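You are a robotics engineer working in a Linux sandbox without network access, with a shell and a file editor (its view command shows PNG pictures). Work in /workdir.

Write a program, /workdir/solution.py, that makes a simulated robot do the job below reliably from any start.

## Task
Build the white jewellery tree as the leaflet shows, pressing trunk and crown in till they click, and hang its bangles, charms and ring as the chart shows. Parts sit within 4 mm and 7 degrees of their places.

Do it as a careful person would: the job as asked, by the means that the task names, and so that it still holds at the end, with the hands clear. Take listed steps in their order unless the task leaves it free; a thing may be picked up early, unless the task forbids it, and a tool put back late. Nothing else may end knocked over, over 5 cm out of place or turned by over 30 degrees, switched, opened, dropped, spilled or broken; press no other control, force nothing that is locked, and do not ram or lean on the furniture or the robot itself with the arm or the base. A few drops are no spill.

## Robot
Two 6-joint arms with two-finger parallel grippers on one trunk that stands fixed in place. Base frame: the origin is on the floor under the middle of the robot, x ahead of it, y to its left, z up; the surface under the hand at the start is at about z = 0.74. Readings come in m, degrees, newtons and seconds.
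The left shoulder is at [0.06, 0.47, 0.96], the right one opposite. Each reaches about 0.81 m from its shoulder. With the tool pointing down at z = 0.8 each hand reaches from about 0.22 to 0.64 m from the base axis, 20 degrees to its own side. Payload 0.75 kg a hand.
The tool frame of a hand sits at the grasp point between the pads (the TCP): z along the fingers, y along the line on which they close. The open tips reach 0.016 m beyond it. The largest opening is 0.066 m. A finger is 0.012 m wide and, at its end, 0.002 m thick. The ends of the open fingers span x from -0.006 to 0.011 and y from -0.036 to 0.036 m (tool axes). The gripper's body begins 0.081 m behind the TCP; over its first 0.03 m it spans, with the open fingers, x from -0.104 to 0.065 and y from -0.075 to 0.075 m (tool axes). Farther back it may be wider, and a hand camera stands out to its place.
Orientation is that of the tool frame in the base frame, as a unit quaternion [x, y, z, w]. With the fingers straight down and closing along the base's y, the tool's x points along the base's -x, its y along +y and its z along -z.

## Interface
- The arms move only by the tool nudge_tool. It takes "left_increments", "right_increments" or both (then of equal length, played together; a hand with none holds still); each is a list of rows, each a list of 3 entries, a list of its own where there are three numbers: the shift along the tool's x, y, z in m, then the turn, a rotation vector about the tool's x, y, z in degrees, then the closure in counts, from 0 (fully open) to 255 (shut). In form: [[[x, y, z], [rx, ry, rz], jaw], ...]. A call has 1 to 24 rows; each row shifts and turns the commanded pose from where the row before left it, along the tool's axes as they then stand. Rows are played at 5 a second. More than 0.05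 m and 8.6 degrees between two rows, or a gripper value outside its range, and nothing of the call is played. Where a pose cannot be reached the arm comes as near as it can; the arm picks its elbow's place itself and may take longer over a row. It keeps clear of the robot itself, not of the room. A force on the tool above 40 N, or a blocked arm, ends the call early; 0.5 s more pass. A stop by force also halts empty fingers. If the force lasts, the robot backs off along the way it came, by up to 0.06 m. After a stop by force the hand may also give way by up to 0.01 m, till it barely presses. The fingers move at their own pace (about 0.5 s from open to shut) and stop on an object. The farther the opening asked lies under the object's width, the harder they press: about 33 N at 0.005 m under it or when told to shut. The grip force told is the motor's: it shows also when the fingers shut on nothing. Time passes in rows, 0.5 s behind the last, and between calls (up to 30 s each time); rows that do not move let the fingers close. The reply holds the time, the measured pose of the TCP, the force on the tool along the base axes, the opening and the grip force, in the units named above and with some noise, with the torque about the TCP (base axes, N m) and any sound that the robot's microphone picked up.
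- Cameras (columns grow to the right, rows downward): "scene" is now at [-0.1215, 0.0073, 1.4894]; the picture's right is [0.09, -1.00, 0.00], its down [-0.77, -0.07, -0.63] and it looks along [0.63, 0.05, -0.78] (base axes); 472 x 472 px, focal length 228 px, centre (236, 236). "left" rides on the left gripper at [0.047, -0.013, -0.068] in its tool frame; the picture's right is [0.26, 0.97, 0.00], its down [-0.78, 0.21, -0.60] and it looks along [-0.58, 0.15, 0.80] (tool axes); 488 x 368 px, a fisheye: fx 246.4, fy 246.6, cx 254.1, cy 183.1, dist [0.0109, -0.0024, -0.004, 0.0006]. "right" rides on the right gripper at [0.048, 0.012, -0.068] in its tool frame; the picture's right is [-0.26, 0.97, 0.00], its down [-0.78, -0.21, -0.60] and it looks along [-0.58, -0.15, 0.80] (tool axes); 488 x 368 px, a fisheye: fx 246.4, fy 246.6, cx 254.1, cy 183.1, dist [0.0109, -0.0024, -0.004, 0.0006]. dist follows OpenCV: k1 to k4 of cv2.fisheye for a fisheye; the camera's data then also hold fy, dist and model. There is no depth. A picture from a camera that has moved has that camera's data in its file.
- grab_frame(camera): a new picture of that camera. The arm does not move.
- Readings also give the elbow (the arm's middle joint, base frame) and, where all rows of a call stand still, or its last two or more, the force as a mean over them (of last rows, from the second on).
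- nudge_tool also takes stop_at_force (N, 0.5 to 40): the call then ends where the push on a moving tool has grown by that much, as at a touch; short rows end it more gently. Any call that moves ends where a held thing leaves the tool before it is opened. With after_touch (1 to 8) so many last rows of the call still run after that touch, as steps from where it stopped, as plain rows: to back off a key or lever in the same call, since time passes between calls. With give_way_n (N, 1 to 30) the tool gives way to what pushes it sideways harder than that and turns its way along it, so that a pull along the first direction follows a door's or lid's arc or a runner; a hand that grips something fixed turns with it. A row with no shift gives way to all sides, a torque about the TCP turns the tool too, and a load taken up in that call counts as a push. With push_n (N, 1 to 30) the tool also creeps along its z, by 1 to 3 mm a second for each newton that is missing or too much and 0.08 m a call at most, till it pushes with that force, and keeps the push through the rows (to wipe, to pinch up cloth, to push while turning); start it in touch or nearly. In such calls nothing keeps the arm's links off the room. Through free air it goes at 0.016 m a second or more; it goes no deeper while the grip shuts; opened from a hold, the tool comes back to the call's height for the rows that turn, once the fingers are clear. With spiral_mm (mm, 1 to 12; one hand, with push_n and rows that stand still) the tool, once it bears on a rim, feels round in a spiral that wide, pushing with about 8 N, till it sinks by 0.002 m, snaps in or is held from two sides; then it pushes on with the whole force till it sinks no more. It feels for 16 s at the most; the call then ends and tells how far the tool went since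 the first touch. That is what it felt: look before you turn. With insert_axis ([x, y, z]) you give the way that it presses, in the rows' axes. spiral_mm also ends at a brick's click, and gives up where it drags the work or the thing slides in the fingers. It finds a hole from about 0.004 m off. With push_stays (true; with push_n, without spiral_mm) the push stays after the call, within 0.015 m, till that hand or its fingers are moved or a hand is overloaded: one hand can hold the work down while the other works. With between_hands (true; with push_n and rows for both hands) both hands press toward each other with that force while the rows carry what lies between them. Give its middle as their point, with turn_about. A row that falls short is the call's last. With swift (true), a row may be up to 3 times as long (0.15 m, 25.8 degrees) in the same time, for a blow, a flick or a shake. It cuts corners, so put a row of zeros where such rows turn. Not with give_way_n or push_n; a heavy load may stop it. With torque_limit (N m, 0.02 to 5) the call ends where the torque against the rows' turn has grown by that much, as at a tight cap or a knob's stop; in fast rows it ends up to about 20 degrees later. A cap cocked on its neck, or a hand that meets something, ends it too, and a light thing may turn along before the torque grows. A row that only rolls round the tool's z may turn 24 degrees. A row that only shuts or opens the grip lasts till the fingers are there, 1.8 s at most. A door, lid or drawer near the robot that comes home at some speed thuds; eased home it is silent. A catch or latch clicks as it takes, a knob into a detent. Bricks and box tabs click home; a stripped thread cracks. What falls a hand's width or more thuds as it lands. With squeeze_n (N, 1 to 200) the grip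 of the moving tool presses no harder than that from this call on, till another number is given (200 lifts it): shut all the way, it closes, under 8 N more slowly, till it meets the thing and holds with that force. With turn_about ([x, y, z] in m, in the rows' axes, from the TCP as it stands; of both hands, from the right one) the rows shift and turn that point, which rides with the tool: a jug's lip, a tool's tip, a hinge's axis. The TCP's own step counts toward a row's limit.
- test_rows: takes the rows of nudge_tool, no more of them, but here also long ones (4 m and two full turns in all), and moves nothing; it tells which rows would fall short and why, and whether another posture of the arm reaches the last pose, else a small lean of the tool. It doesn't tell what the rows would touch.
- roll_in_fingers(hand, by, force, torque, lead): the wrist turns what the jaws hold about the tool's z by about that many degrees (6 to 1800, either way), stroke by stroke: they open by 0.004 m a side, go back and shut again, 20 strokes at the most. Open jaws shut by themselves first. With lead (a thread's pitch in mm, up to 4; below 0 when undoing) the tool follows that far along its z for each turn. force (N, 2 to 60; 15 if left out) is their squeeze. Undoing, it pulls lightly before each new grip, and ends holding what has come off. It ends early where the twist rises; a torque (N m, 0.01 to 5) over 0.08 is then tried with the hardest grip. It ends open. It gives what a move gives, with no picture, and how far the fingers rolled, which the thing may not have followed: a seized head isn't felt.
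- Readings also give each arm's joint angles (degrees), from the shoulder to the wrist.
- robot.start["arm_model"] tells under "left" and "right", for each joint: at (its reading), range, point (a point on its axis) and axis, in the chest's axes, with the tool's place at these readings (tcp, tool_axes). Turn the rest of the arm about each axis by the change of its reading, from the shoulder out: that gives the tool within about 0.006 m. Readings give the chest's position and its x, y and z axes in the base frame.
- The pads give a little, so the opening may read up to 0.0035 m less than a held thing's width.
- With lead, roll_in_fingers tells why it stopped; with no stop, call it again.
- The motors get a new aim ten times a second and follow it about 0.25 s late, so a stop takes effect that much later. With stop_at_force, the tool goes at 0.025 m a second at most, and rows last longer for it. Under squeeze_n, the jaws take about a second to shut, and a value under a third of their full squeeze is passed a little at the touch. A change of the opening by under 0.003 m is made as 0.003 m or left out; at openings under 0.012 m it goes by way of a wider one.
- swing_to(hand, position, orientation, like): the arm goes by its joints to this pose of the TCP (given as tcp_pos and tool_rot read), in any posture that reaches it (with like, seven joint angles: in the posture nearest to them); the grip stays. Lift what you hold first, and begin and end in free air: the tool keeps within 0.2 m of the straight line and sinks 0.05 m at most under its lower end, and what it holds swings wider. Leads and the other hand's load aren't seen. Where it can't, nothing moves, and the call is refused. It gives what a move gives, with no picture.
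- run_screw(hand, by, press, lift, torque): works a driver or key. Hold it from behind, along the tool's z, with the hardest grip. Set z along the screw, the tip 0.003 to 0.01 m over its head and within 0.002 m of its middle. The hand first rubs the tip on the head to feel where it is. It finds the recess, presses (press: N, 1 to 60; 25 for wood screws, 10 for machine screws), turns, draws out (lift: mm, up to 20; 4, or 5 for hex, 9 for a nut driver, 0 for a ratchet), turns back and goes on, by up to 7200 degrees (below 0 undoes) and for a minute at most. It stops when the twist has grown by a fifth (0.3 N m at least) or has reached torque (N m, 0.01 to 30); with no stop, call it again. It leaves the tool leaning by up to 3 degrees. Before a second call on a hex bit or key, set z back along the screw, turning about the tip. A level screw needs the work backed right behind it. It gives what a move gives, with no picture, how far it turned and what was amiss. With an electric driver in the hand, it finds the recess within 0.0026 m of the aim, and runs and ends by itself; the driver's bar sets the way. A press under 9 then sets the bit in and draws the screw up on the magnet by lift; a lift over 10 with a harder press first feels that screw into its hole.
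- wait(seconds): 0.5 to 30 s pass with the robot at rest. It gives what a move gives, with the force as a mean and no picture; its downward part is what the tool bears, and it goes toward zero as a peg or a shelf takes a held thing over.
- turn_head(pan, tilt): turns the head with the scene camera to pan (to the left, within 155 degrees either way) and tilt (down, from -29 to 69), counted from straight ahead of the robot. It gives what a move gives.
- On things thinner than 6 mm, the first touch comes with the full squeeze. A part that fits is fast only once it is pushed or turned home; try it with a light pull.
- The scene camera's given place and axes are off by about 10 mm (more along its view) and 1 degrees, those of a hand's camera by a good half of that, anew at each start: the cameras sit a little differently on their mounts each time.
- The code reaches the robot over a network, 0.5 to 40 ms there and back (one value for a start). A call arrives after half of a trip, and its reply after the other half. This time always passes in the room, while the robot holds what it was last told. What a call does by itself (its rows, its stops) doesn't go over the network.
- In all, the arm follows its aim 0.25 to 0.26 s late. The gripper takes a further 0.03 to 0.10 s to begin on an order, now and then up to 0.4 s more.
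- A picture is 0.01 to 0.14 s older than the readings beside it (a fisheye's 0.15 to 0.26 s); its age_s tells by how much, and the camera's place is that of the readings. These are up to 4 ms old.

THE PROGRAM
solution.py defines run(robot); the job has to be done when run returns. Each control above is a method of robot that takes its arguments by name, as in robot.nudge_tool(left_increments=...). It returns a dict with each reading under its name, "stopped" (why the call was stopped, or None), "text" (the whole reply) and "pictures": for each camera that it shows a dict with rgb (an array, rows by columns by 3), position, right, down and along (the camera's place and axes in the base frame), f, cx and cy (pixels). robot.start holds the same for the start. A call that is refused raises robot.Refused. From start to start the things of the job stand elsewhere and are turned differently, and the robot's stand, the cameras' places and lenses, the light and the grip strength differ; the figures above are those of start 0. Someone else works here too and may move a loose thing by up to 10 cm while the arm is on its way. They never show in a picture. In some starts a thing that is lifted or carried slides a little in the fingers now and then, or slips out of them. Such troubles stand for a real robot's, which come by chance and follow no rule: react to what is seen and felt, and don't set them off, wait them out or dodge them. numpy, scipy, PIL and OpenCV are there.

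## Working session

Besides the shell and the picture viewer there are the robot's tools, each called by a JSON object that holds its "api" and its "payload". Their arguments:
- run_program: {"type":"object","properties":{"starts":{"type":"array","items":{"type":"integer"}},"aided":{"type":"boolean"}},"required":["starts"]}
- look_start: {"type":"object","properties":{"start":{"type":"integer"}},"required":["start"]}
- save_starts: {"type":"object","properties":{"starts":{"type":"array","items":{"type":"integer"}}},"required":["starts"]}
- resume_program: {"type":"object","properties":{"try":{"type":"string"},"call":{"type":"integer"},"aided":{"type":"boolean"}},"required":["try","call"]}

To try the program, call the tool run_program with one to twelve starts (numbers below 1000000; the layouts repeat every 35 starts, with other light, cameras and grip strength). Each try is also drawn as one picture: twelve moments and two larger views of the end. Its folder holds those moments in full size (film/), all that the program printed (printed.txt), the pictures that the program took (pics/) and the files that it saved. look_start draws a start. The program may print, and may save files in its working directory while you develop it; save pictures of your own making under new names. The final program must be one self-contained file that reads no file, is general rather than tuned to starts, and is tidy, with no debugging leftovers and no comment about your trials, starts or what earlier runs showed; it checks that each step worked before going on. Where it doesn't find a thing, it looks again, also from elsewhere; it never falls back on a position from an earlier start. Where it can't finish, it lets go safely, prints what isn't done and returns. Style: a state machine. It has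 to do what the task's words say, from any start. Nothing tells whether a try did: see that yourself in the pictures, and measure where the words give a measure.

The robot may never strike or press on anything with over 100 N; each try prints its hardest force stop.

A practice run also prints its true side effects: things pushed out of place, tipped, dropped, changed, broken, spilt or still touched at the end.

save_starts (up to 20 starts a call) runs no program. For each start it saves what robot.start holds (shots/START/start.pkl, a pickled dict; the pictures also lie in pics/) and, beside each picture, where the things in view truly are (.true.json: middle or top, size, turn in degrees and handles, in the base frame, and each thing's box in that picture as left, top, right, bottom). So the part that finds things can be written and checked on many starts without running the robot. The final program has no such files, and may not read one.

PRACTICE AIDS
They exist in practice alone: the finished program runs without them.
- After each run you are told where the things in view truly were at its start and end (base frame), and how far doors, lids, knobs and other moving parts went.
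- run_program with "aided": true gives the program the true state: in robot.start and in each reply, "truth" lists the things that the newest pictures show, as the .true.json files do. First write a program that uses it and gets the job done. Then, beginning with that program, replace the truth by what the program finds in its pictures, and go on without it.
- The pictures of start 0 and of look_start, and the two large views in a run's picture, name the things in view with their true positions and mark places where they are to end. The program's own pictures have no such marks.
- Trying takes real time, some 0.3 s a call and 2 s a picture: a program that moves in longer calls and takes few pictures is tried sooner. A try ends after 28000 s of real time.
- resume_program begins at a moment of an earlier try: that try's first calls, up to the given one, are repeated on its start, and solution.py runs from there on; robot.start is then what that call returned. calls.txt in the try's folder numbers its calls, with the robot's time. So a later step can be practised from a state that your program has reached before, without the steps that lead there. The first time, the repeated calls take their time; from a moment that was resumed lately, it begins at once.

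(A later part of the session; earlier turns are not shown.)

```bash
cd /workdir; cat src/arm.py
```

```text
# ------------------------------------------------------------------ an arm

class Setback(Exception):
    """A step has not worked; the state machine decides how to go on."""


LEVERS = np.array([0.65, 0.65, 0.45, 0.15, 0.2, 0.08])
LADEN_LEVERS = np.maximum(LEVERS, 0.2)
PARKED = rad([-6, -20, 95, 0, 80, 0])
URGE, STRAIGHT_WRIST = rad([0.04, 0.15, 0.15]), rad(6)
STIFFNESS = np.array([250, 190, 420, 60, 60, 20])


def friction_lead(q, heading=0):
    """How far the aims of the three big joints have to lead them: they sag and drag the more, the more they bear."""
    fore = q[1] + q[2]
    hand_reach = np.sin(fore) * np.cos(q[4]) + np.cos(fore) * np.sin(q[4]) * np.cos(q[3])
    reach = np.sin(q[1] + UPPER_LEAN), np.sin(fore), hand_reach
    load = np.array([[0, 0, 0], [0.52, 0.36, 0.12], [0, 0.75, 0.25]]) @ reach
    sag, drag = load * [0, 1.81, 0.49] + [0, 0.13, 0], np.abs(load) * [0, 1.12, 0.27] + [0.15, 0.38, 0.3]
    return rad(np.r_[heading * drag - sag, 0, 0, 0])


class Arm:
    """Drives one arm, and learns from its camera where the tool truly is.

    The errors are those of the arm's stand (6), of its joint readings (6), of the tool
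    in the present posture (6) and of the camera's mount (6), kept by a Kalman filter.
    """

    PLAY = slice(12, 18)
    SPREAD = np.r_[mm(15, 15, 3), rad([0.4, 0.4, 0.6]), rad([1, 1, 1, 2.5, 2, 2.5]),
                   mm(0.5, 0.5, 0.5), rad([0.15] * 3), mm(0.3, 0.5, 0.3), rad([0.2] * 3)]

    def __init__(self, robot, hand):
        self.robot, self.hand, self.gripper = robot, hand, Gripper(hand)
        self.errors, self.cov = np.zeros(24), np.diag(self.SPREAD ** 2)
        self.mount, self.field, self.whites = MOUNT[hand], None, [np.ones(3)] * 3
        self.tool, self.other, self.held, self.jaw = Node(np.eye(4)), None, None, 0
        self.q = read_joints(hand, robot.start)
        self.aim, self.heading, self.urge, self.way_out = self.q.copy(), np.zeros(3), np.zeros(3), []
        self.heard_click = self.heard_fall = False
        self.read(robot.start)

    @property
    def balance(self):
        return np.median(self.whites, 0)

    # What the readings mean

    def read(self, reply):
        q = read_joints(self.hand, reply)
        fade = np.ones(24)
        fade[self.PLAY] = 0.98 * math.exp(-norm(q - self.q) / 0.8)
        self.errors *= fade
        self.cov = self.cov * np.outer(fade, fade) + np.diag((1 - fade ** 2) * self.SPREAD ** 2)
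        self.q, self.reply, self.opening = q, reply, reply[self.hand + "_opening"]
        self.tool.local = self.tool_at(q)

    def _stand(self, errors):
        return pose(SHOULDER[self.hand]) @ untwist(errors) @ pose(-SHOULDER[self.hand])

    def tool_at(self, q, errors=None):
        errors = self.errors if errors is None else errors
        return self._stand(errors) @ forward(self.hand, q + errors[6:12]) @ untwist(errors[self.PLAY])

    def camera(self, errors=None):
        errors = self.errors if errors is None else errors
        return self.tool_at(self.q, errors) @ untwist(errors[18:]) @ self.mount

    def camera_slopes(self):
        back = inv(self.camera())
        return np.array([twist(back @ self.camera(self.errors + step)) / 1e-5 for step in 1e-5 * np.eye(24)]).T

    def camera_node(self):
        node, slopes = Node(self.camera()), self.camera_slopes()
        node.cov = slopes @ self.cov @ slopes.T
        return node

    def learn(self, seen):
        """Take in the camera pose that a picture has shown, fitted with camera_node as its prior."""
        for _ in range(2):
            slopes = self.camera_slopes()
            expected = slopes @ self.cov @ slopes.T
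            gain = self.cov @ slopes.T @ np.linalg.inv(expected)
            self.errors += gain @ twist(inv(self.camera()) @ seen.T)
        values, vectors = np.linalg.eigh(self.cov - gain @ (expected - seen.cov) @ gain.T)
        self.cov = vectors * np.maximum(values, 1e-9) @ vectors.T
        self.tool.local = self.tool_at(self.q)

    def solve(self, T):
        """Joint readings of both postures for true tool poses, and their room to the limits."""
        q, room = postures(self.hand, inv(self._stand(self.errors)) @ T @ inv(untwist(self.errors[self.PLAY])))
        return q - self.errors[6:12], room

    def follow(self, poses, like=None):
        """The joint path through tool poses, keeping the present posture or a given one."""
        path = [self.q if like is None else like]
        for choices in self.solve(np.array(poses))[0]:
            choices = path[-1] + (choices - path[-1] + np.pi) % (2 * np.pi) - np.pi
            path.append(choices[norm(choices - path[-1], axis=1).argmin()])
        return path[1:]

    def links(self, q):
        """Beads that fill the forearm and the wrist."""
        elbow, wrist, _, T = chain(self.hand, q + self.errors[6:12])
        centres = np.stack([elbow + s * (wrist - elbow) for s in np.linspace(0, 1, 8)]
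                           + [wrist + 0.035 * T[..., :3, 2]], -2)
        return np.concatenate([apply(self._stand(self.errors), centres), np.full(centres.shape[:-1] + (1,), 0.055)], -1)

    def beads(self, q=None):
        q, hand = self.q if q is None else q, self.gripper.beads(self.opening)
        return np.vstack([np.c_[apply(self.tool_at(q), hand[:, :3]), hand[:, 3] + 0.002], self.links(q)])

    # Moving

    def call(self, control, **arguments):
        try:
            reply = control(**arguments)
        except self.robot.Refused as refusal:
            raise Setback(f"a move of the {self.hand} arm was refused: {refusal}") from None
        self.read(reply)
        self.other.read(reply)
        sounds = str(reply.get("heard"))
        self.heard_click |= "snap" in sounds or "click" in sounds
        if "thud" in sounds:
            self.heard_fall = True
            self.ease()
            raise Setback("something has fallen")
        return reply

    def nudge(self, rows):
        return self.call(self.robot.nudge_tool, **{self.hand + "_increments": rows})

    def still(self, count):
        return [[[0, 0, 0], [0, 0, 0], self.jaw]] * count

    def swing(self, aim):
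        T = forward(self.hand, aim)
        reply = self.call(self.robot.swing_to, hand=self.hand, position=T[:3, 3].tolist(),
                          orientation=Rotation.from_matrix(T[:3, :3]).as_quat().tolist(),
                          like=np.insert(deg(aim), 2, 0).tolist())
        self.aim = np.array(aim)
        return reply

    def ease(self):
        """Command the pose at which the arm stays where it is without pressing."""
        self.heading = np.zeros(3)
        self.swing(self.q + friction_lead(self.q))

    def rest(self, rows=1):
        """Take the lead off the joints, so that the arm neither presses nor creeps."""
        self.heading = np.zeros(3)
        self.play([self.q + friction_lead(self.q)], rows)

    def play(self, aims, rest=0):
        """Command joint aims in turn: by rows, but by swings where the wrist passes through straight."""
        rows, skipped = [], 0
        for k, aim in enumerate(aims):
            may_skip = skipped < 3 and np.abs(aim - self.aim).max() < rad(18) and k < len(aims) - 1
            if may_skip and abs(aim[4]) < STRAIGHT_WRIST:
                skipped += 1
            elif skipped or aim[4] * self.aim[4] < 0:
                self._send(rows)
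                self._check(self.swing(aim))
                rows, skipped = [], 0
            else:
                distance, angle = gap(forward(self.hand, self.aim), forward(self.hand, aim))
                poses = forward(self.hand, np.linspace(self.aim, aim, 2 + int(max(distance / 0.046, angle / 8))))
                steps = [twist(inv(A) @ B) for A, B in itertools.pairwise(poses)]
                rows += [[step[:3].tolist(), deg(step[3:]).tolist(), self.jaw] for step in steps]
                self.aim = np.array(aim)
        self._send(rows + self.still(rest))
        distance, angle = gap(forward(self.hand, self.aim), forward(self.hand, self.q))
        if distance > 0.1 or angle > 12 or abs(self.aim[3] - self.q[3]) > rad(90):
            self.ease()
            raise Setback(f"the {self.hand} arm has not followed its path")

    def _send(self, rows):
        for first in range(0, len(rows), 24):
            self._check(self.nudge(rows[first:first + 24]))

    def _check(self, reply):
        if reply["stopped"] or "out of reach" in reply["text"]:
            self.ease()
            raise Setback(reply["stopped"] or f"the {self.hand} arm has fallen short")

    def travel(self, path, pace=0.035, stay=False):
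        """Go through joint waypoints, leading each big joint by what its friction takes.

        An arm that is to stay gives up that lead at the end, for it would creep on.
        """
        aims, last, turned = [], self.q, self.q[:3]
        for a, b in itertools.pairwise([self.q] + list(path)):
            distance, angle = np.sum([gap(*pair) for pair in itertools.pairwise(self.tool_at(np.linspace(a, b, 5)))], 0)
            count = 1 + int(max(distance / pace, angle / 7.5, deg(np.abs(b - a).max()) / 12))
            for q in np.linspace(a, b, count + 1)[1:]:
                moved = np.abs(q[:3] - turned) > rad(0.1)
                heading = np.where(moved, np.sign(q[:3] - turned), self.heading)
                if heading[1] != self.heading[1] and not stay:
                    aims.append(last + friction_lead(last, 0.7 * heading))
                aims.append(q + friction_lead(q, heading))
                self.heading, turned, last = heading, np.where(moved, q[:3], turned), q
        self.urge, self.heading = np.zeros(3), self.heading * (not stay)
        self.play(aims + [aims[-1], last + friction_lead(last)] * stay, rest=1 + stay)
        dev.note("stay" if stay else "travel", self.hand, deg(q), deg(self.q - q), heading, deg(aims[-1] - q)[:3], "miss %.1f" % (1e3 * gap(self.tool_at(last), self.tool.T)[0]))
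        self._expect(gap(self.tool_at(last), self.tool.T)[0] < (0.02 if stay else 0.01))

    def _expect(self, arrived):
        if not arrived:
            self.rest()
            raise Setback(f"the {self.hand} arm is held up")

    def _miss(self, target, point):
        T = self.tool.T
        return np.r_[apply(target, point) - apply(T, point), 0.035 * rotvec(target[:3, :3] @ T[:3, :3].T)]

    def correct(self, target, point, stir=0, firm=False):
        """One small step that brings a point of the tool's frame to where a target pose puts it.

        The shoulder and elbow are rough when they turn back, so the wrist stands in where it can;
        a firm step is made from the shoulder. Stirring, the point also goes once round a small level circle.
        """
        miss, J = self._miss(target, point), jacobian(self.hand, self.q + self.errors[6:12])
        J = np.vstack([J[:3] + cross(J[3:].T, self.tool.T[:3, :3] @ point).T, 0.035 * J[3:]])
        options = []
        for shoulder, elbow in itertools.product((0, 1)[firm:], (0, 1)):
            A = J * [1, shoulder, elbow, 1, 1, 1]
            step = np.linalg.solve(A.T @ A + 5e-5 * np.eye(6), A.T @ miss)
            reversals = np.sum((np.sign(step[1:3]) != self.heading[1:]) * [shoulder, elbow])
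            options.append((norm(A @ step - miss) + 5e-4 * reversals + 1e-4 * (shoulder + elbow), step))
        step = min(options, key=lambda option: option[0])[1]
        before, lead, driven = self.q, (self.aim - self.q) * [1, 1, 1, 0.6, 0.6, 0.6], np.abs(step[:3]) > rad(0.02)
        usual = friction_lead(self.q, np.sign(step[:3]))
        for j in np.flatnonzero(driven):
            if np.sign(step[j]) != self.heading[j]:
                self.heading[j], self.urge[j] = np.sign(step[j]), 0
                lead[j] += 0.85 * (usual[j] - lead[j])
            else:
                lead[j] = usual[j] + self.heading[j] * self.urge[j] * URGE[j]
        A = J * [1, 0, 0, 1, 1, 1] * np.c_[[1, 1, 0.5, 1, 1, 1]]
        circle = stir * compass(6)[:6 * bool(stir)] @ np.linalg.solve(A.T @ A + 3e-3 * np.eye(6), A[:3].T).T
        self.play(self.q + step + lead + np.vstack([circle, np.zeros(6)]), rest=1)
        progress = (self.q - before)[:3] * self.heading / (np.abs(step[:3]) + 1e-9)
        self.urge = np.clip(self.urge + driven * ((progress < 0.3) - 3 * (progress > 0.7)), 0, 8)
        dev.note("settle", self.hand, miss * 1e3, "step", deg(step[:3]), "got", deg(self.q - before)[:3], "lead", deg(self.aim - self.q), self.urge)

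    def settle(self, target, within=0.001, point=None, tries=5):
        """Correct until a point that rides with the tool is where the target pose puts it."""
        point = np.zeros(3) if point is None else apply(inv(self.tool.T), point)
        for _ in range(tries):
            if norm(self._miss(target, point).reshape(2, 3), axis=1).max() < within:
                break
            self.correct(target, point)
        self._expect(norm(self._miss(target, point)[:3]) < within + 0.004)

    def glide(self, target, within=None, point=None, pace=0.012):
        """Move the tool in a straight line; with a tolerance, settle there."""
        start = self.tool.T
        count = 1 + int(gap(start, target)[0] / pace)
        self.travel(self.follow([blend(start, target, (k + 1) / count) for k in range(count)]), 1.2 * pace)
        if within:
            self.settle(target, within, point)

    def withdraw(self):
        """Go through the tool poses that lead from close quarters back into free air."""
        while self.way_out:
            self.glide(self.way_out.pop(0), pace=0.007)
            if not self.way_out:
                self.rest()

    def push(self, target, force):
        """Aim at a tool pose, with each joint wound up by its share of a force."""
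        q = self.follow([target])[0]
        lead = jacobian(self.hand, q)[:3].T @ force / STIFFNESS
        self.heading = np.sign(q - self.q)[:3]
        share = np.clip((q - self.q)[:3] / rad(0.3), -1, 1)
        share[1] = self.heading[1] = 1
        self.play([q + lead + friction_lead(q, share)], rest=1)

    def set_jaws(self, opening, rest=3):
        self.jaw = int(np.clip(round(255 * (1 - opening / FULL_OPENING)), 0, 255))
        if rest:
            self.nudge(self.still(rest))


# --------------------------------------------------------------- free space

class Space:
    """What one arm has to keep clear of: beads, boxes and the table. A load is to stay near the haven."""

    FAR = 0.03

    def __init__(self, arm, beads, boxes, load=None, haven=None):
        self.arm, self.beads, self.boxes, self.haven = arm, beads, boxes, haven
        self.load = np.zeros((0, 4)) if load is None else load
        groups = [beads[beads[:, 3] < 0.005], beads[(beads[:, 3] >= 0.005) & (beads[:, 3] < 0.02)],
                  beads[beads[:, 3] >= 0.02]]
        self.trees = [(cKDTree(group[:, :3]), np.r_[group[:, 3], 0]) for group in groups if len(group)]

    def from_boxes(self, points):
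        distance = points[..., 2] - TABLE
        for back, half, top in self.boxes:
            low = points[..., 2] < top + 0.09
            out = np.abs(apply(back, points[low])) - half
            distance[low] = np.minimum(distance[low], largest(out))
        return distance

    def from_solids(self, points, within=0.0):
        distance = self.from_boxes(points)
        for tree, sizes in self.trees:
            nearest, index = tree.query(points, distance_upper_bound=within + sizes.max() + self.FAR)
            distance = np.minimum(distance, nearest - sizes[index])
        return distance

    def around(self, points, radii):
        """The least room around each set of beads."""
        return (self.from_solids(points, np.max(radii)) - radii).min(-1)

    def hand_room(self, tools, opening):
        """The room around the gripper at each of some tool poses."""
        room, hand = [], self.arm.gripper.beads(opening)
        for T in np.array_split(tools, 1 + len(tools) // 200):
            least = (self.from_boxes(apply_each(T, hand[:, :3])) - hand[:, 3]).min(1)
            axes = T[:, :3, :3]
            local = np.float32(self.beads[:, :3]) @ np.float32(axes) - np.float32(T[:, None, :3, 3] @ axes)
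            out = np.abs(local - np.float32([-0.023, 0, -0.075])) - np.float32([0.093, 0.078, 0.094])
            i, k = np.nonzero(largest(out) < self.beads[:, 3] + self.FAR)
            np.minimum.at(least, i, self.arm.gripper.distance(local[i, k], opening) - self.beads[k, 3])
            room.append(least)
        return np.minimum(np.concatenate(room), self.FAR)

    def room(self, q, opening=None):
        """The room around the arm, the gripper and its load in each of some postures."""
        if not len(q):
            return np.zeros(0)
        tools, links = self.arm.tool_at(q), self.arm.links(q)
        room = np.minimum(self.hand_room(tools, self.arm.opening if opening is None else opening),
                          self.around(links[..., :3], links[..., 3]))
        if len(self.load):
            room = np.minimum(room, self.around(apply_each(tools, self.load[:, :3]), self.load[:, 3]))
        return room

    def blocks(self, eye, points):
        """Which points cannot be seen from the eye."""
        rays, centres = points - eye, self.beads[:, :3] - eye
        ahead = centres @ unit(rays).T
        along = np.clip(ahead, 0, norm(rays, axis=1) - 0.014)
        hit = along * (2 * ahead - along) > np.c_[dot(centres, centres) - (self.beads[:, 3] + 0.003) ** 2]
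        return hit.any(0) | (self.from_boxes(eye + np.linspace(0.1, 0.95, 18)[:, None, None] * rays) < 0).any(0)

    def route(self, goal):
        """Joint waypoints to a goal; None where there is no way."""
        return Route(self, goal).waypoints()


class Route:
    """The search for a way through a space. With a load, it is to be short and low, over the tray."""

    MARGIN = 0.025

    def __init__(self, space, goal):
        self.space, self.ends, self.margin = space, np.array([space.arm.q, goal]), self.MARGIN
        self.end_room, self.laden = np.maximum(space.room(self.ends), 0), len(space.load) > 0
        self.brink = min(-0.11, self.carried(self.ends)[:, 0].min() - 0.015) if self.laden else None

    def carried(self, q):
        """Where the load is, from the haven, in each of some postures."""
        tools = self.space.arm.tool_at(q)
        return tools[..., :3, :3] @ self.space.load[:, :3].mean(0) + tools[..., :3, 3] - self.space.haven

    def peril(self, q):
        """How badly a fall of the load could end, in each of some postures."""
        return 0.08 + np.maximum(np.abs(self.carried(q)) - (0.09, 0.3, 0.13), 0) @ (2, 1, 1)

    def toil(self, stops):
        """The peril along the way through some stops, each of which may be a batch of postures."""
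        q = np.concatenate([np.linspace(a, b, 5) for a, b in itertools.pairwise(np.broadcast_arrays(*stops))])
        return (norm(np.diff(q, axis=0) * LADEN_LEVERS, axis=-1) * self.peril((q[1:] + q[:-1]) / 2)).sum(0)

    def free(self, q):
        """Which postures have room enough; near the ends, less will do."""
        near_ends = self.end_room - 0.002 + 8 * self.margin * norm((q[:, None] - self.ends) * LEVERS, axis=2)
        safe = not self.laden or self.carried(q)[:, 0] > self.brink + 20 * min(self.margin - self.MARGIN, 0)
        return safe & (self.space.room(q) > np.minimum(self.margin, near_ends.min(1)))

    def advance(self, a, b):
        """The farthest free posture on the line from a to b."""
        line = np.linspace(a, b, 2 + int(norm((b - a) * LEVERS) / 0.012))
        for chunk in np.array_split(line[1:], 1 + len(line) // 24):
            for q, free in zip(chunk, self.free(chunk)):
                if not free:
                    return a
                a = q
        return b

    def way_clear(self, q):
        """Small steps from a posture out to where there is ample room."""
        way, room = [q], self.space.room(q[None])[0]
        while room < self.MARGIN + 0.001 and len(way) < 15:
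            steps = np.clip(way[-1] + 0.01 * unit(random.normal(size=(60, 6))) / LEVERS, JOINT_LOW, JOINT_HIGH)
            rooms = self.space.room(steps)
            if rooms.max() < room + 0.0003:
                break
            way, room = way + [steps[rooms.argmax()]], rooms.max()
        return way

    def explore(self, tries):
        """A way from end to end, found by two random trees, or None. The margin shrinks as the tries go on."""
        trees, (start, goal) = [[self.way_clear(q)] for q in self.ends], self.ends
        for k in range(tries):
            self.margin, ways = np.interp(k, (100, 500), (self.MARGIN, 0.007)), [None, None]
            count = max(6 - k // 8, 1) if self.laden else 1
            detours = rad(random.normal([-8, -25, 8, 0, 0, 0], [20, 18, 25, 30, 35, 35], (count, 6)))
            targets = start + random.uniform(-0.1, 1.1) * (goal - start) + random.uniform(0.3, 1.6) * detours
            targets = np.clip(targets, JOINT_LOW, JOINT_HIGH)
            target = targets[(self.peril(targets) - self.free(targets)).argmin() if count > 1 else 0]
            for side in (k % 2, 1 - k % 2):
                way = trees[side][norm((np.array([way[-1] for way in trees[side]]) - target) * LEVERS, axis=1).argmin()]
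                target = self.advance(way[-1], target)
                ways[side] = way + [target]
                if target is not way[-1]:
                    trees[side].append(ways[side])
            if ways[0][-1] is ways[1][-1]:
                return self.shortened(ways[0] + ways[1][-2::-1])
        return None

    def shortened(self, way):
        stops, way = [q for a, b in itertools.pairwise(way) for q in np.linspace(a, b, 4)[1:]], way[:1]
        while stops:
            skip = next(k for k in reversed(range(len(stops))) if not k or self.advance(way[-1], stops[k]) is stops[k])
            way, stops = way + [stops[skip]], stops[skip + 1:]
        return way

    def lowered(self, way):
        """Shift the stops of a way, and add a few, where that lessens its peril and leaves ample room."""
        self.margin = Space.FAR - 0.001
        for _ in range(40):
            k = random.integers(len(way) - 1)
            stretch = way[k:k + (2 if len(way) < 5 and random.uniform() < 0.3 else 3)]
            a, b = stretch[0], stretch[-1]
            old = stretch[1] if len(stretch) > 2 else (a + b) / 2
            inward = random.uniform(-0.2, 1, (100, 6)) * ((a + b) / 2 - old)
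            aside = 0.1 * norm((b - a) * LEVERS) * random.normal(size=(100, 6)) / LEVERS
            news = np.clip(old + random.uniform(0, 1, (100, 1)) * (inward + aside), JOINT_LOW + 0.05, JOINT_HIGH - 0.05)
            worthwhile = (0.01 if len(stretch) > 2 else 0.04) * self.toil(way)
            gains = self.toil(stretch) - self.toil([a, news, b]) - worthwhile
            news = news[np.argsort(-gains)[:np.sum(gains > 0)]][::1 + np.sum(gains > 0) // 12]
            for new in news[self.free(news)][:3] if len(news) else ():
                if self.advance(a, new) is new and self.advance(new, b) is b:
                    way[k:k + len(stretch)] = a, new, b
                    break
        return way

    def waypoints(self):
        start, goal = way = list(self.ends)
        if self.advance(start, goal) is not goal:
            way = self.explore(600)
            for _ in range(3 if way and self.laden else 0):
                way = min(way, self.explore(40) or way, key=self.toil)
        return way and (self.lowered(way) if self.laden else way)[1:]
```

```bash
cd /workdir; cat src/plan.py
```

```text
# ---------------------------------------------------------- choosing grasps

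JAW_SLACK, STANDOFF, LIFT, HANDOVER_COST = 0.012, 0.05, 0.04 * EZ, 8.0


def room_cost(room, least):
    return np.where(room > least, 2.5 * ramp(room, least + 0.005, least) + 0.7 * ramp(room, 0.02, 0), np.inf)


def lever_cost(grasps, pressed=False):
    """Dislike of holding a part far from its peg, which would make the peg jam."""
    pinch = apply_each(grasps["T"], PINCH[None])[:, 0]
    lever = norm(pinch[:, :2], axis=1) * (1 + pressed)
    return (lever / 0.016) ** 2 + 20 * ramp(lever, 0.038, 0.07) + pinch[:, 2] / 0.1


def present_grasp(arm):
    return np.array([(inv(arm.held.local), arm.opening + 0.002, 0, 0, 0)], GRASP)


def by_width(measure, poses, widths):
    """Apply a measure of room to poses in groups of the same jaw opening."""
    room = np.zeros(len(poses))
    for width in np.unique(widths):
        room[widths == width] = measure(poses[widths == width], width)
    return room


class Planner:
    """Finds the cheapest chain of grasps that takes one part from where it is to its place."""

    ALOFT = pose([0, 0, 2.0])

    def __init__(self, scene, part, shunned=(), lenience=0.0):
        self.scene, self.part, self.shunned, self.lenience, self.known = scene, part, shunned, lenience, {}

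    def grasps(self):
        """The part's grasps, and for one that is not held, more around those that have the most room."""
        grasps = [self.fitting(self.part.grasps(self.part.T[2, :3]))]
        for arm in () if self.scene.holder else self.scene.arms:
            grasps.append(self.roomiest(arm, self.fitting(jiggled(self.roomiest(arm, grasps[0], 30), 30)), 12))
        return np.concatenate(grasps)

    def fitting(self, grasps):
        """Those of some grasps for which the part's own shape leaves room."""
        own = Space(self.scene.arms[0], self.part.shape.beads + [0, 0, 2.0, 0], [])
        grasps = grasps[by_width(own.hand_room, self.ALOFT @ grasps["T"], grasps["width"]) > -0.0015]
        room = np.min([by_width(own.hand_room, backed(self.ALOFT @ grasps["T"], back), grasps["width"] + JAW_SLACK)
                       for back in (0, 0.025)], 0)
        grasps["cost"] += 2 * ramp(room, 0.0055, 0.002)
        for T in self.shunned:
            grasps["cost"] += 4 * ramp(norm(grasps["T"][:, :3, 2] - T[:3, 2], axis=1), 0.5, 0.1)
        return grasps[room > 0.002]

    def roomiest(self, arm, grasps, count):
        tools = self.part.T @ grasps["T"]
        reach = arm.solve(tools)[1].max(1)
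        grasps, tools, reach = (each[reach > -0.03] for each in (grasps, tools, reach))
        space, room = self.scene.space(arm, self.part, alone=True), 0.2 * reach
        stages = (tools, JAW_SLACK), (tools, 0), (backed(tools, STANDOFF), JAW_SLACK), (shifted(tools, LIFT), 0)
        for poses, slack in stages:
            alive, widths = room > -0.012, grasps["width"] + slack
            room[alive] = np.minimum(room[alive], by_width(space.hand_room, poses[alive], widths[alive]))
        return grasps[np.argsort(0.0004 * grasps["cost"] - room)[:count]]

    def rate(self, arm, grasps, forms, dislikes, shifts, least):
        """Costs of holding the part in the best of some equivalent poses and shifting it from there.

        Gives, for each grasp, the cost, the part's pose and the joints at the first shift,
        where the hand also has to come or go along its fingers.
        """
        tools, least = (forms[:, None] @ grasps["T"]).reshape(-1, 4, 4), least - self.lenience
        widths = np.tile(grasps["width"], len(forms))
< truncated lines 157-161 >
...)]
        q, room = arm.solve(np.array(stops))
        cost = (posture_cost(q, room).max(0) + 0.3 * norm((q[0] - arm.q) * LEVERS, axis=2)
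                + np.where(np.abs(q - q[0]).max((0, 3)) < rad(45), 0, np.inf))
        q, cost = q[:, np.arange(len(tools)), cost.argmin(1)], cost.min(1)
        space, room = self.scene.space(arm, self.part, alone=True), np.where(np.isfinite(cost), 1.0, -1.0)
        for k, joints in enumerate(q):
            alive, slack = np.flatnonzero(room > least), JAW_SLACK * (k >= len(shifts))
            room[alive] = np.minimum(room[alive], by_width(space.room, joints[alive], widths[alive] + slack))
        cost = (cost + room_cost(room, least))[spread].reshape(len(forms), -1) + np.c_[dislikes]
        form = cost.argmin(0)
        return cost.min(0), forms[form], q[0][spread].reshape(len(forms), -1, 6)[form, np.arange(len(grasps))]

    def ways_up(self):
        """Lists of shifts that take the part into the air, and the dislike of each.

        They lead straight up, out from under things, or off a branch.
        """
        part = self.part
        for other in self.scene.parts:
            if not (part.peg or other.peg) and other.homeward and other.support.placed:
                offset = (part.T - other.goal)[:3, 3] @ other.support.T[:3, :3]
                if norm(other.way[1:] - offset, axis=1).min() < 7 * other.slack:
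                    ahead = other.way[norm(other.way, axis=1) > norm(offset)]
                    return [(list((ahead[::-1] - offset) @ other.support.T[:3, :3].T), 0)]
        if part.stands or part.parent:
            return [([LIFT], 0)]
        short, middling, long = mm(8, 15, 35)[:, None, None] * compass(12)
        ways = ([[LIFT]] + [[LIFT / 2 + aside, LIFT + aside] for aside in [*short, *middling]]
                + [[0.007 * EZ, 0.009 * EZ + aside, LIFT + aside] for aside in [*middling, *long]])
        space, beads, steps = self.scene.solids(part), part.beads, np.linspace(0.2, 1, 5)[:, None]
        paths = [np.vstack([a + steps * (b - a) for a, b in itertools.pairwise([0 * LIFT] + way)]) for way in ways]
        costs = np.array([
            10 * ramp(space.around(path[path[:, 2] > 0.006, None] + beads[:, :3], beads[:, 3]), 0.004, -0.006).max()
            + 30 * norm(path[-1, :2]) + sum(5 * ramp(norm(path[-1] - snag), 0.02, 0) for snag in part.snags)
            for path in paths])
        costs -= costs.min()
        likeliest = {0, *np.argsort(costs)[:4]} if costs[0] else {0}
        return [(ways[k], costs[k]) for k in likeliest if costs[k] < 1.5 + 1000 * self.lenience]

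    def choices(self):
        """How many ways there are to pick the part up."""
        return sum(np.isfinite(self.picking(arm)[0]).sum() for arm in self.scene.arms)

    def obstacle(self):
        """A loose neighbour that keeps the hands from the part and can be moved aside, or None."""
        scene, best, most = self.scene, None, 3 * self.choices() + 8
        for other in scene.parts:
            if (other is not self.part and other.found and not (other.placed or other.moved_aside)
                    and norm(other.middle - self.part.middle) < 0.2):
                other.found = False
                count, other.found = Planner(scene, self.part).choices(), True
                if count > most and Planner(scene, other).plan(aside=True):
                    best, most = other, count
        return best

    def shut_in_by(self, piece):
        """Whether a piece, once in its place, would leave the part only a few of its ways to be picked up."""
        counts, kept = [], (piece.parent, piece.local)
        for piece.parent, piece.local in (kept, piece.home):
            counts.append(self.choices())
        piece.parent, piece.local = kept
        return counts[1] < min(0.8 * counts[0], 40)

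    def awkwardness(self, places):
        """Dislike of leaving the part at places that are crowded, or far off for one of the hands."""
        space, local = self.scene.solids(self.part), apply(inv(self.scene.tray.T), places)
        around = places[..., None, :] + np.kron([[0.025], [0.045], [0.065]], compass(12)) + 0.004 * EZ
        return 12 * np.mean(space.from_solids(around) < 0.003, -1) + 10 * local[..., 0] + 5 * np.abs(local[..., 1])

    def divert(self):
        """Bind the part for the handiest free stopover; says whether there is one."""
        scene, part, options = self.scene, self.part, []
        space, beads = scene.solids(part), part.shape.beads
        beads, holds = beads[beads[:, 2] >= 0], []
        for arm in scene.arms:
            if arm.held is part:
                holds.append((arm, present_grasp(arm), 0))
            elif not arm.other.held:
                cost = self.picking(arm)[0] + self.grasps["cost"]
                best = varied(self.grasps, cost, 12)
                holds += [(arm, self.grasps[best], cost[best])] * bool(best)
        part.support, indirect = scene.tray, 60 if scene.holder else 20
        for part.seat, dislike in part.stopovers():
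            if (space.around(apply(part.goal, beads[:, :3]) + 0.012 * EZ, beads[:, 3]) > 0.008
                    and norm(space.beads[:, :3] - part.goal[:3, 3], axis=1).min() > 0.03
                    and gap(part.T, part.goal)[0] > 0.01):
                costs = [(cost + self.placing(arm, grasps)[0]).min() for arm, grasps, cost in holds]
                options.append((min(costs + [indirect]) + dislike + self.awkwardness(part.goal[:3, 3]), part.seat))
        part.support, part.seat = (scene.tray, min(options, key=lambda option: option[0])[1]) if options else part.home
        self.known = {}
        return bool(options)

    def picking(self, arm):
        """For each grasp of an arm, the cost of picking the part up, and the joints and the way up for that."""
        ways, each = self.ways_up(), np.arange(len(self.grasps))
        costs, _, q = map(np.array, zip(*(
            self.rate(arm, self.grasps, self.part.T[None], [dislike], [0 * LIFT] + way, 0.0008)
            for way, dislike in ways)))
        best = costs.argmin(0)
        return costs.min(0) + self.part.stands * lever_cost(self.grasps), q[best, each], [ways[k][0] for k in best]

    def placing(self, arm, grasps):
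        part = self.part
        turns, dislikes = part.endings()
        shifts = part.way[::-1] @ part.support.T[:3, :3].T
        cost, form, q = self.rate(arm, grasps, part.goal @ turns, dislikes, shifts, 0.003)
        camera_above = (form @ grasps["T"])[:, 2, 0]
        return cost + bool(part.peg) * (lever_cost(grasps, part.clicks) + 0.5 + 0.5 * camera_above), form, q

    def onward(self, arm, depth):
        """For each grasp of an arm, the cost of getting the part to its place by so many handovers."""
        if (arm, depth) not in self.known:
            if depth:
                cost, later = np.full(len(self.grasps), np.inf), self.onward(arm.other, depth - 1)
                for k in varied(self.grasps, later, 5):
                    mixed = self.grasps["cost"] + random.uniform(0, 3, len(cost))
                    cost = np.minimum(cost, self.beside(arm.other, self.grasps[k], mixed) + later[k] + HANDOVER_COST)
            else:
                cost = self.placing(arm, self.grasps)[0] + self.grasps["cost"]
            self.known[arm, depth] = cost
        return self.known[arm, depth]

    def beside(self, giver, grasp, cost, most=250):
        """Costs of the other hand's grasps, with the room that the giver's grasp leaves them."""
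        beads = np.vstack([giver.gripper.beads(grasp["width"] + slack) for slack in (0, JAW_SLACK)])
        space = Space(giver.other, np.c_[apply(self.ALOFT @ grasp["T"], beads[:, :3]), beads[:, 3]], [])
        best, total = np.argsort(cost)[:min(most, np.isfinite(cost).sum())], np.full(len(cost), np.inf)
        room = by_width(space.hand_room, self.ALOFT @ self.grasps["T"][best], self.grasps["width"][best] + JAW_SLACK)
        total[best] = cost[best] + room_cost(room, max(0.008 - self.lenience, 0.005))
        return total

    def meeting(self, giver, given, taken):
        """The cost of a place in the air where both tools can take their poses on the part, and the joints there."""
        count, arms, x = 6000, (giver, giver.other), self.scene.tray.T[0, 3]
        poses = random_poses(count, [x - 0.17, -0.21, 0.86], [x, 0.21, 1.08])
        if giver.held:
            slight = Rotation.from_rotvec(random.normal(0, (0.35, 0.35, 0.6), (count // 3, 3)))
            poses[::3, :3, :3] = slight.as_matrix() @ self.part.T[:3, :3]
        cost, joints = 10 * (poses[:, 2, 3] - 0.86) + 3 * ramp(poses[:, 0, 3], x - 0.09, x - 0.17), []
        for arm, T in zip(arms, (given, taken)):
            q, room = arm.solve(np.array([backed(poses @ np.resize(T, poses.shape), back) for back in (0, STANDOFF)]))
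            levers = 3 * LADEN_LEVERS if arm.held else 0.5 * LEVERS
            each = (posture_cost(q, room).max(0) + norm((q[0] - arm.q) * levers, axis=2)
                    + np.where(np.abs(q[1] - q[0]).max(2) < rad(40), 0, np.inf))
            joints.append(q[:, np.arange(count), each.argmin(1)])
            cost += each.min(1)
        best = np.argsort(cost)[:min(150, np.isfinite(cost).sum())]
        for arm, q in zip(arms, joints):
            space = self.scene.space(arm, self.part, alone=True)
            for stop in q:
                best = best[space.room(stop[best], 0.04) > 0.02]
        beads = self.part.shape.beads
        best = best[space.around(apply_each(poses[best], beads[:, :3]), beads[:, 3]) > 0.02] if len(best) else best
        return (cost[best[0]], joints[0][0, best[0]], joints[1][0, best[0]]) if len(best) else (np.inf, None, None)

    def showing_place(self, arm, sights):
        """Joints that hold the part where the other hand can look at it along one of some lines in the part's frame."""
        tools, along = viewpoints(arm.other, self.part.shape.beads[:, :3].mean(0), np.full(20000, 0.16))
        _, joints, _ = self.meeting(arm, inv(self.part.local), tools[(along @ sights.T).max(1) > 0.95])
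        return arm.q if joints is None else joints

    def way_back(self, arm):
        """Tool poses that lead an opened hand off the part, with the most room on the way."""
        tool, count = arm.tool.T, 80
        swerves = np.linspace(0, 1, count)[:, None, None] * random.normal(size=(count, 2, 3)) * [[0.25], [0.9]]
        bends = unit(swerves - tool[:3, 2])
        tools = shifted(tool, np.cumsum(np.repeat(bends, (3, 5), 1), 1) * STANDOFF / 8)
        room = self.scene.space(arm).hand_room(tools.reshape(-1, 4, 4), arm.opening).reshape(count, -1)
        q, limits = arm.solve(tools)
        strain = (np.minimum(posture_cost(q, limits), 30) + 5 * np.abs(q - arm.q).max(3) ** 2).min(2).max(1)
        cost = 8 * (ramp(room, 0.01, -0.005) ** 2).sum(1) + 0.3 * strain + 0.5 * (bends @ tool[:3, 2]).sum(1)
        return list(tools[cost.argmin(), [2, -1]])

    def resting_place(self, arm):
        """Joints that hold the part, as flat as can be, a lift's height over a free place on the mat, or None."""
        tools = self.scene.tray.T @ random_poses(6000, mm(-130, -330, 0), mm(100, 330, 0))
        hand, load = arm.gripper.beads(arm.opening + JAW_SLACK), self.scene.space(arm).load
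        beads = np.vstack([hand[::4], load[::2]])
        lowest = (tools[:, 2, :3] @ beads[:, :3].T - beads[:, 3]).min(1)
        tools[:, 2, 3] = TABLE + MAT_TOP / 1e3 + 0.004 + LIFT[2] - lowest
        q, room = arm.solve(np.array([tools, shifted(tools, -LIFT)]))
        middles = apply_each(tools, load[None, :, :3].mean(1))
        cost = 200 * middles[..., 2] + 2 * self.awkwardness(middles * [1, 1, 0] + (TABLE + MAT_TOP / 1e3) * EZ)
        cost = (posture_cost(q, room).max(0) + cost).ravel()
        q = q[0].reshape(-1, 6)[np.argsort(cost)[:min(300, np.isfinite(cost).sum())]]
        return next(iter(q[self.scene.space(arm).room(q) > 0.028]), None)

    def passing(self, giver, grasp, depths=(1, 2, 3)):
        """The cost of going on by handovers, the other hand's grasp and both arms' joints."""
        best = np.inf, None, None
        for depth in depths:
            if depth * HANDOVER_COST + 4 < best[0]:
                cost = self.beside(giver, grasp, self.onward(giver.other, depth - 1)) + HANDOVER_COST
                for k in varied(self.grasps, cost, 4):
                    if cost[k] + 2 < best[0]:
                        extra, *joints = self.meeting(giver, grasp["T"], self.grasps["T"][k])
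                        best = min(best, (cost[k] + extra, self.grasps[k], joints), key=lambda plan: plan[0])
        return best

    def first_grasp(self):
        """The arm, grasp, joints and way up with which to pick the part up, or None.

        A lenient planner makes do with a grasp from which the part can only be laid down elsewhere.
        """
        picks = {arm: self.picking(arm) for arm in self.scene.arms}
        least, choice = np.inf, None
        for arm, (cost, q, ways) in picks.items():
            k = cost.argmin()
            if self.lenience and cost[k] + 60 < least:
                least, choice = cost[k] + 60, (arm, self.grasps[k], q[k], ways[k])
                dev.cost = round(float(least), 1), -1
        for depth, arm in itertools.product(range(4), picks):
            cost, q, ways = picks[arm]
            if cost.min() + depth * HANDOVER_COST + 4 * bool(depth) >= least:
                continue
            cost = cost + (self.grasps["cost"] if depth else self.onward(arm, 0))
            later = self.onward(arm.other, depth - 1) + HANDOVER_COST + 2 if depth else np.zeros(1)
            choices = varied(self.grasps, cost, 8 if depth else 1)
            if depth == 1:
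                choices += [self.beside(arm.other, self.grasps[k], cost).argmin()
                            for k in varied(self.grasps, later, 5)]
            for k in choices:
                if cost[k] + later.min() < least:
                    total = cost[k] + (self.passing(arm, self.grasps[k], [depth])[0] if depth else 0)
                    if total < least:
                        least, choice = total, (arm, self.grasps[k], q[k], ways[k])
                        dev.cost = round(float(least), 1), depth
        return choice

    def plan(self, aside):
        """The first grasp on the way home, else on the way to a stopover; `aside` asks for a stopover."""
        self.part.support, self.part.seat = self.part.home
        return not aside and self.first_grasp() or self.divert() and self.first_grasp()


def varied(grasps, cost, count):
    """Indices of the cheapest grasps that differ well from one another."""
    cost, chosen = cost.copy(), []
    marks = np.c_[grasps["T"][:, :3, 2], (grasps["T"][:, :3, 3] + 0.008 * grasps["T"][:, :3, 2]) / 0.02]
    while len(chosen) < count and np.isfinite(cost).any():
        chosen.append(cost.argmin())
        cost += 4 * ramp(norm(marks - marks[chosen[-1]], axis=1), 1.2, 0.3)
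        cost[chosen[-1]] = np.inf
    return chosen
```

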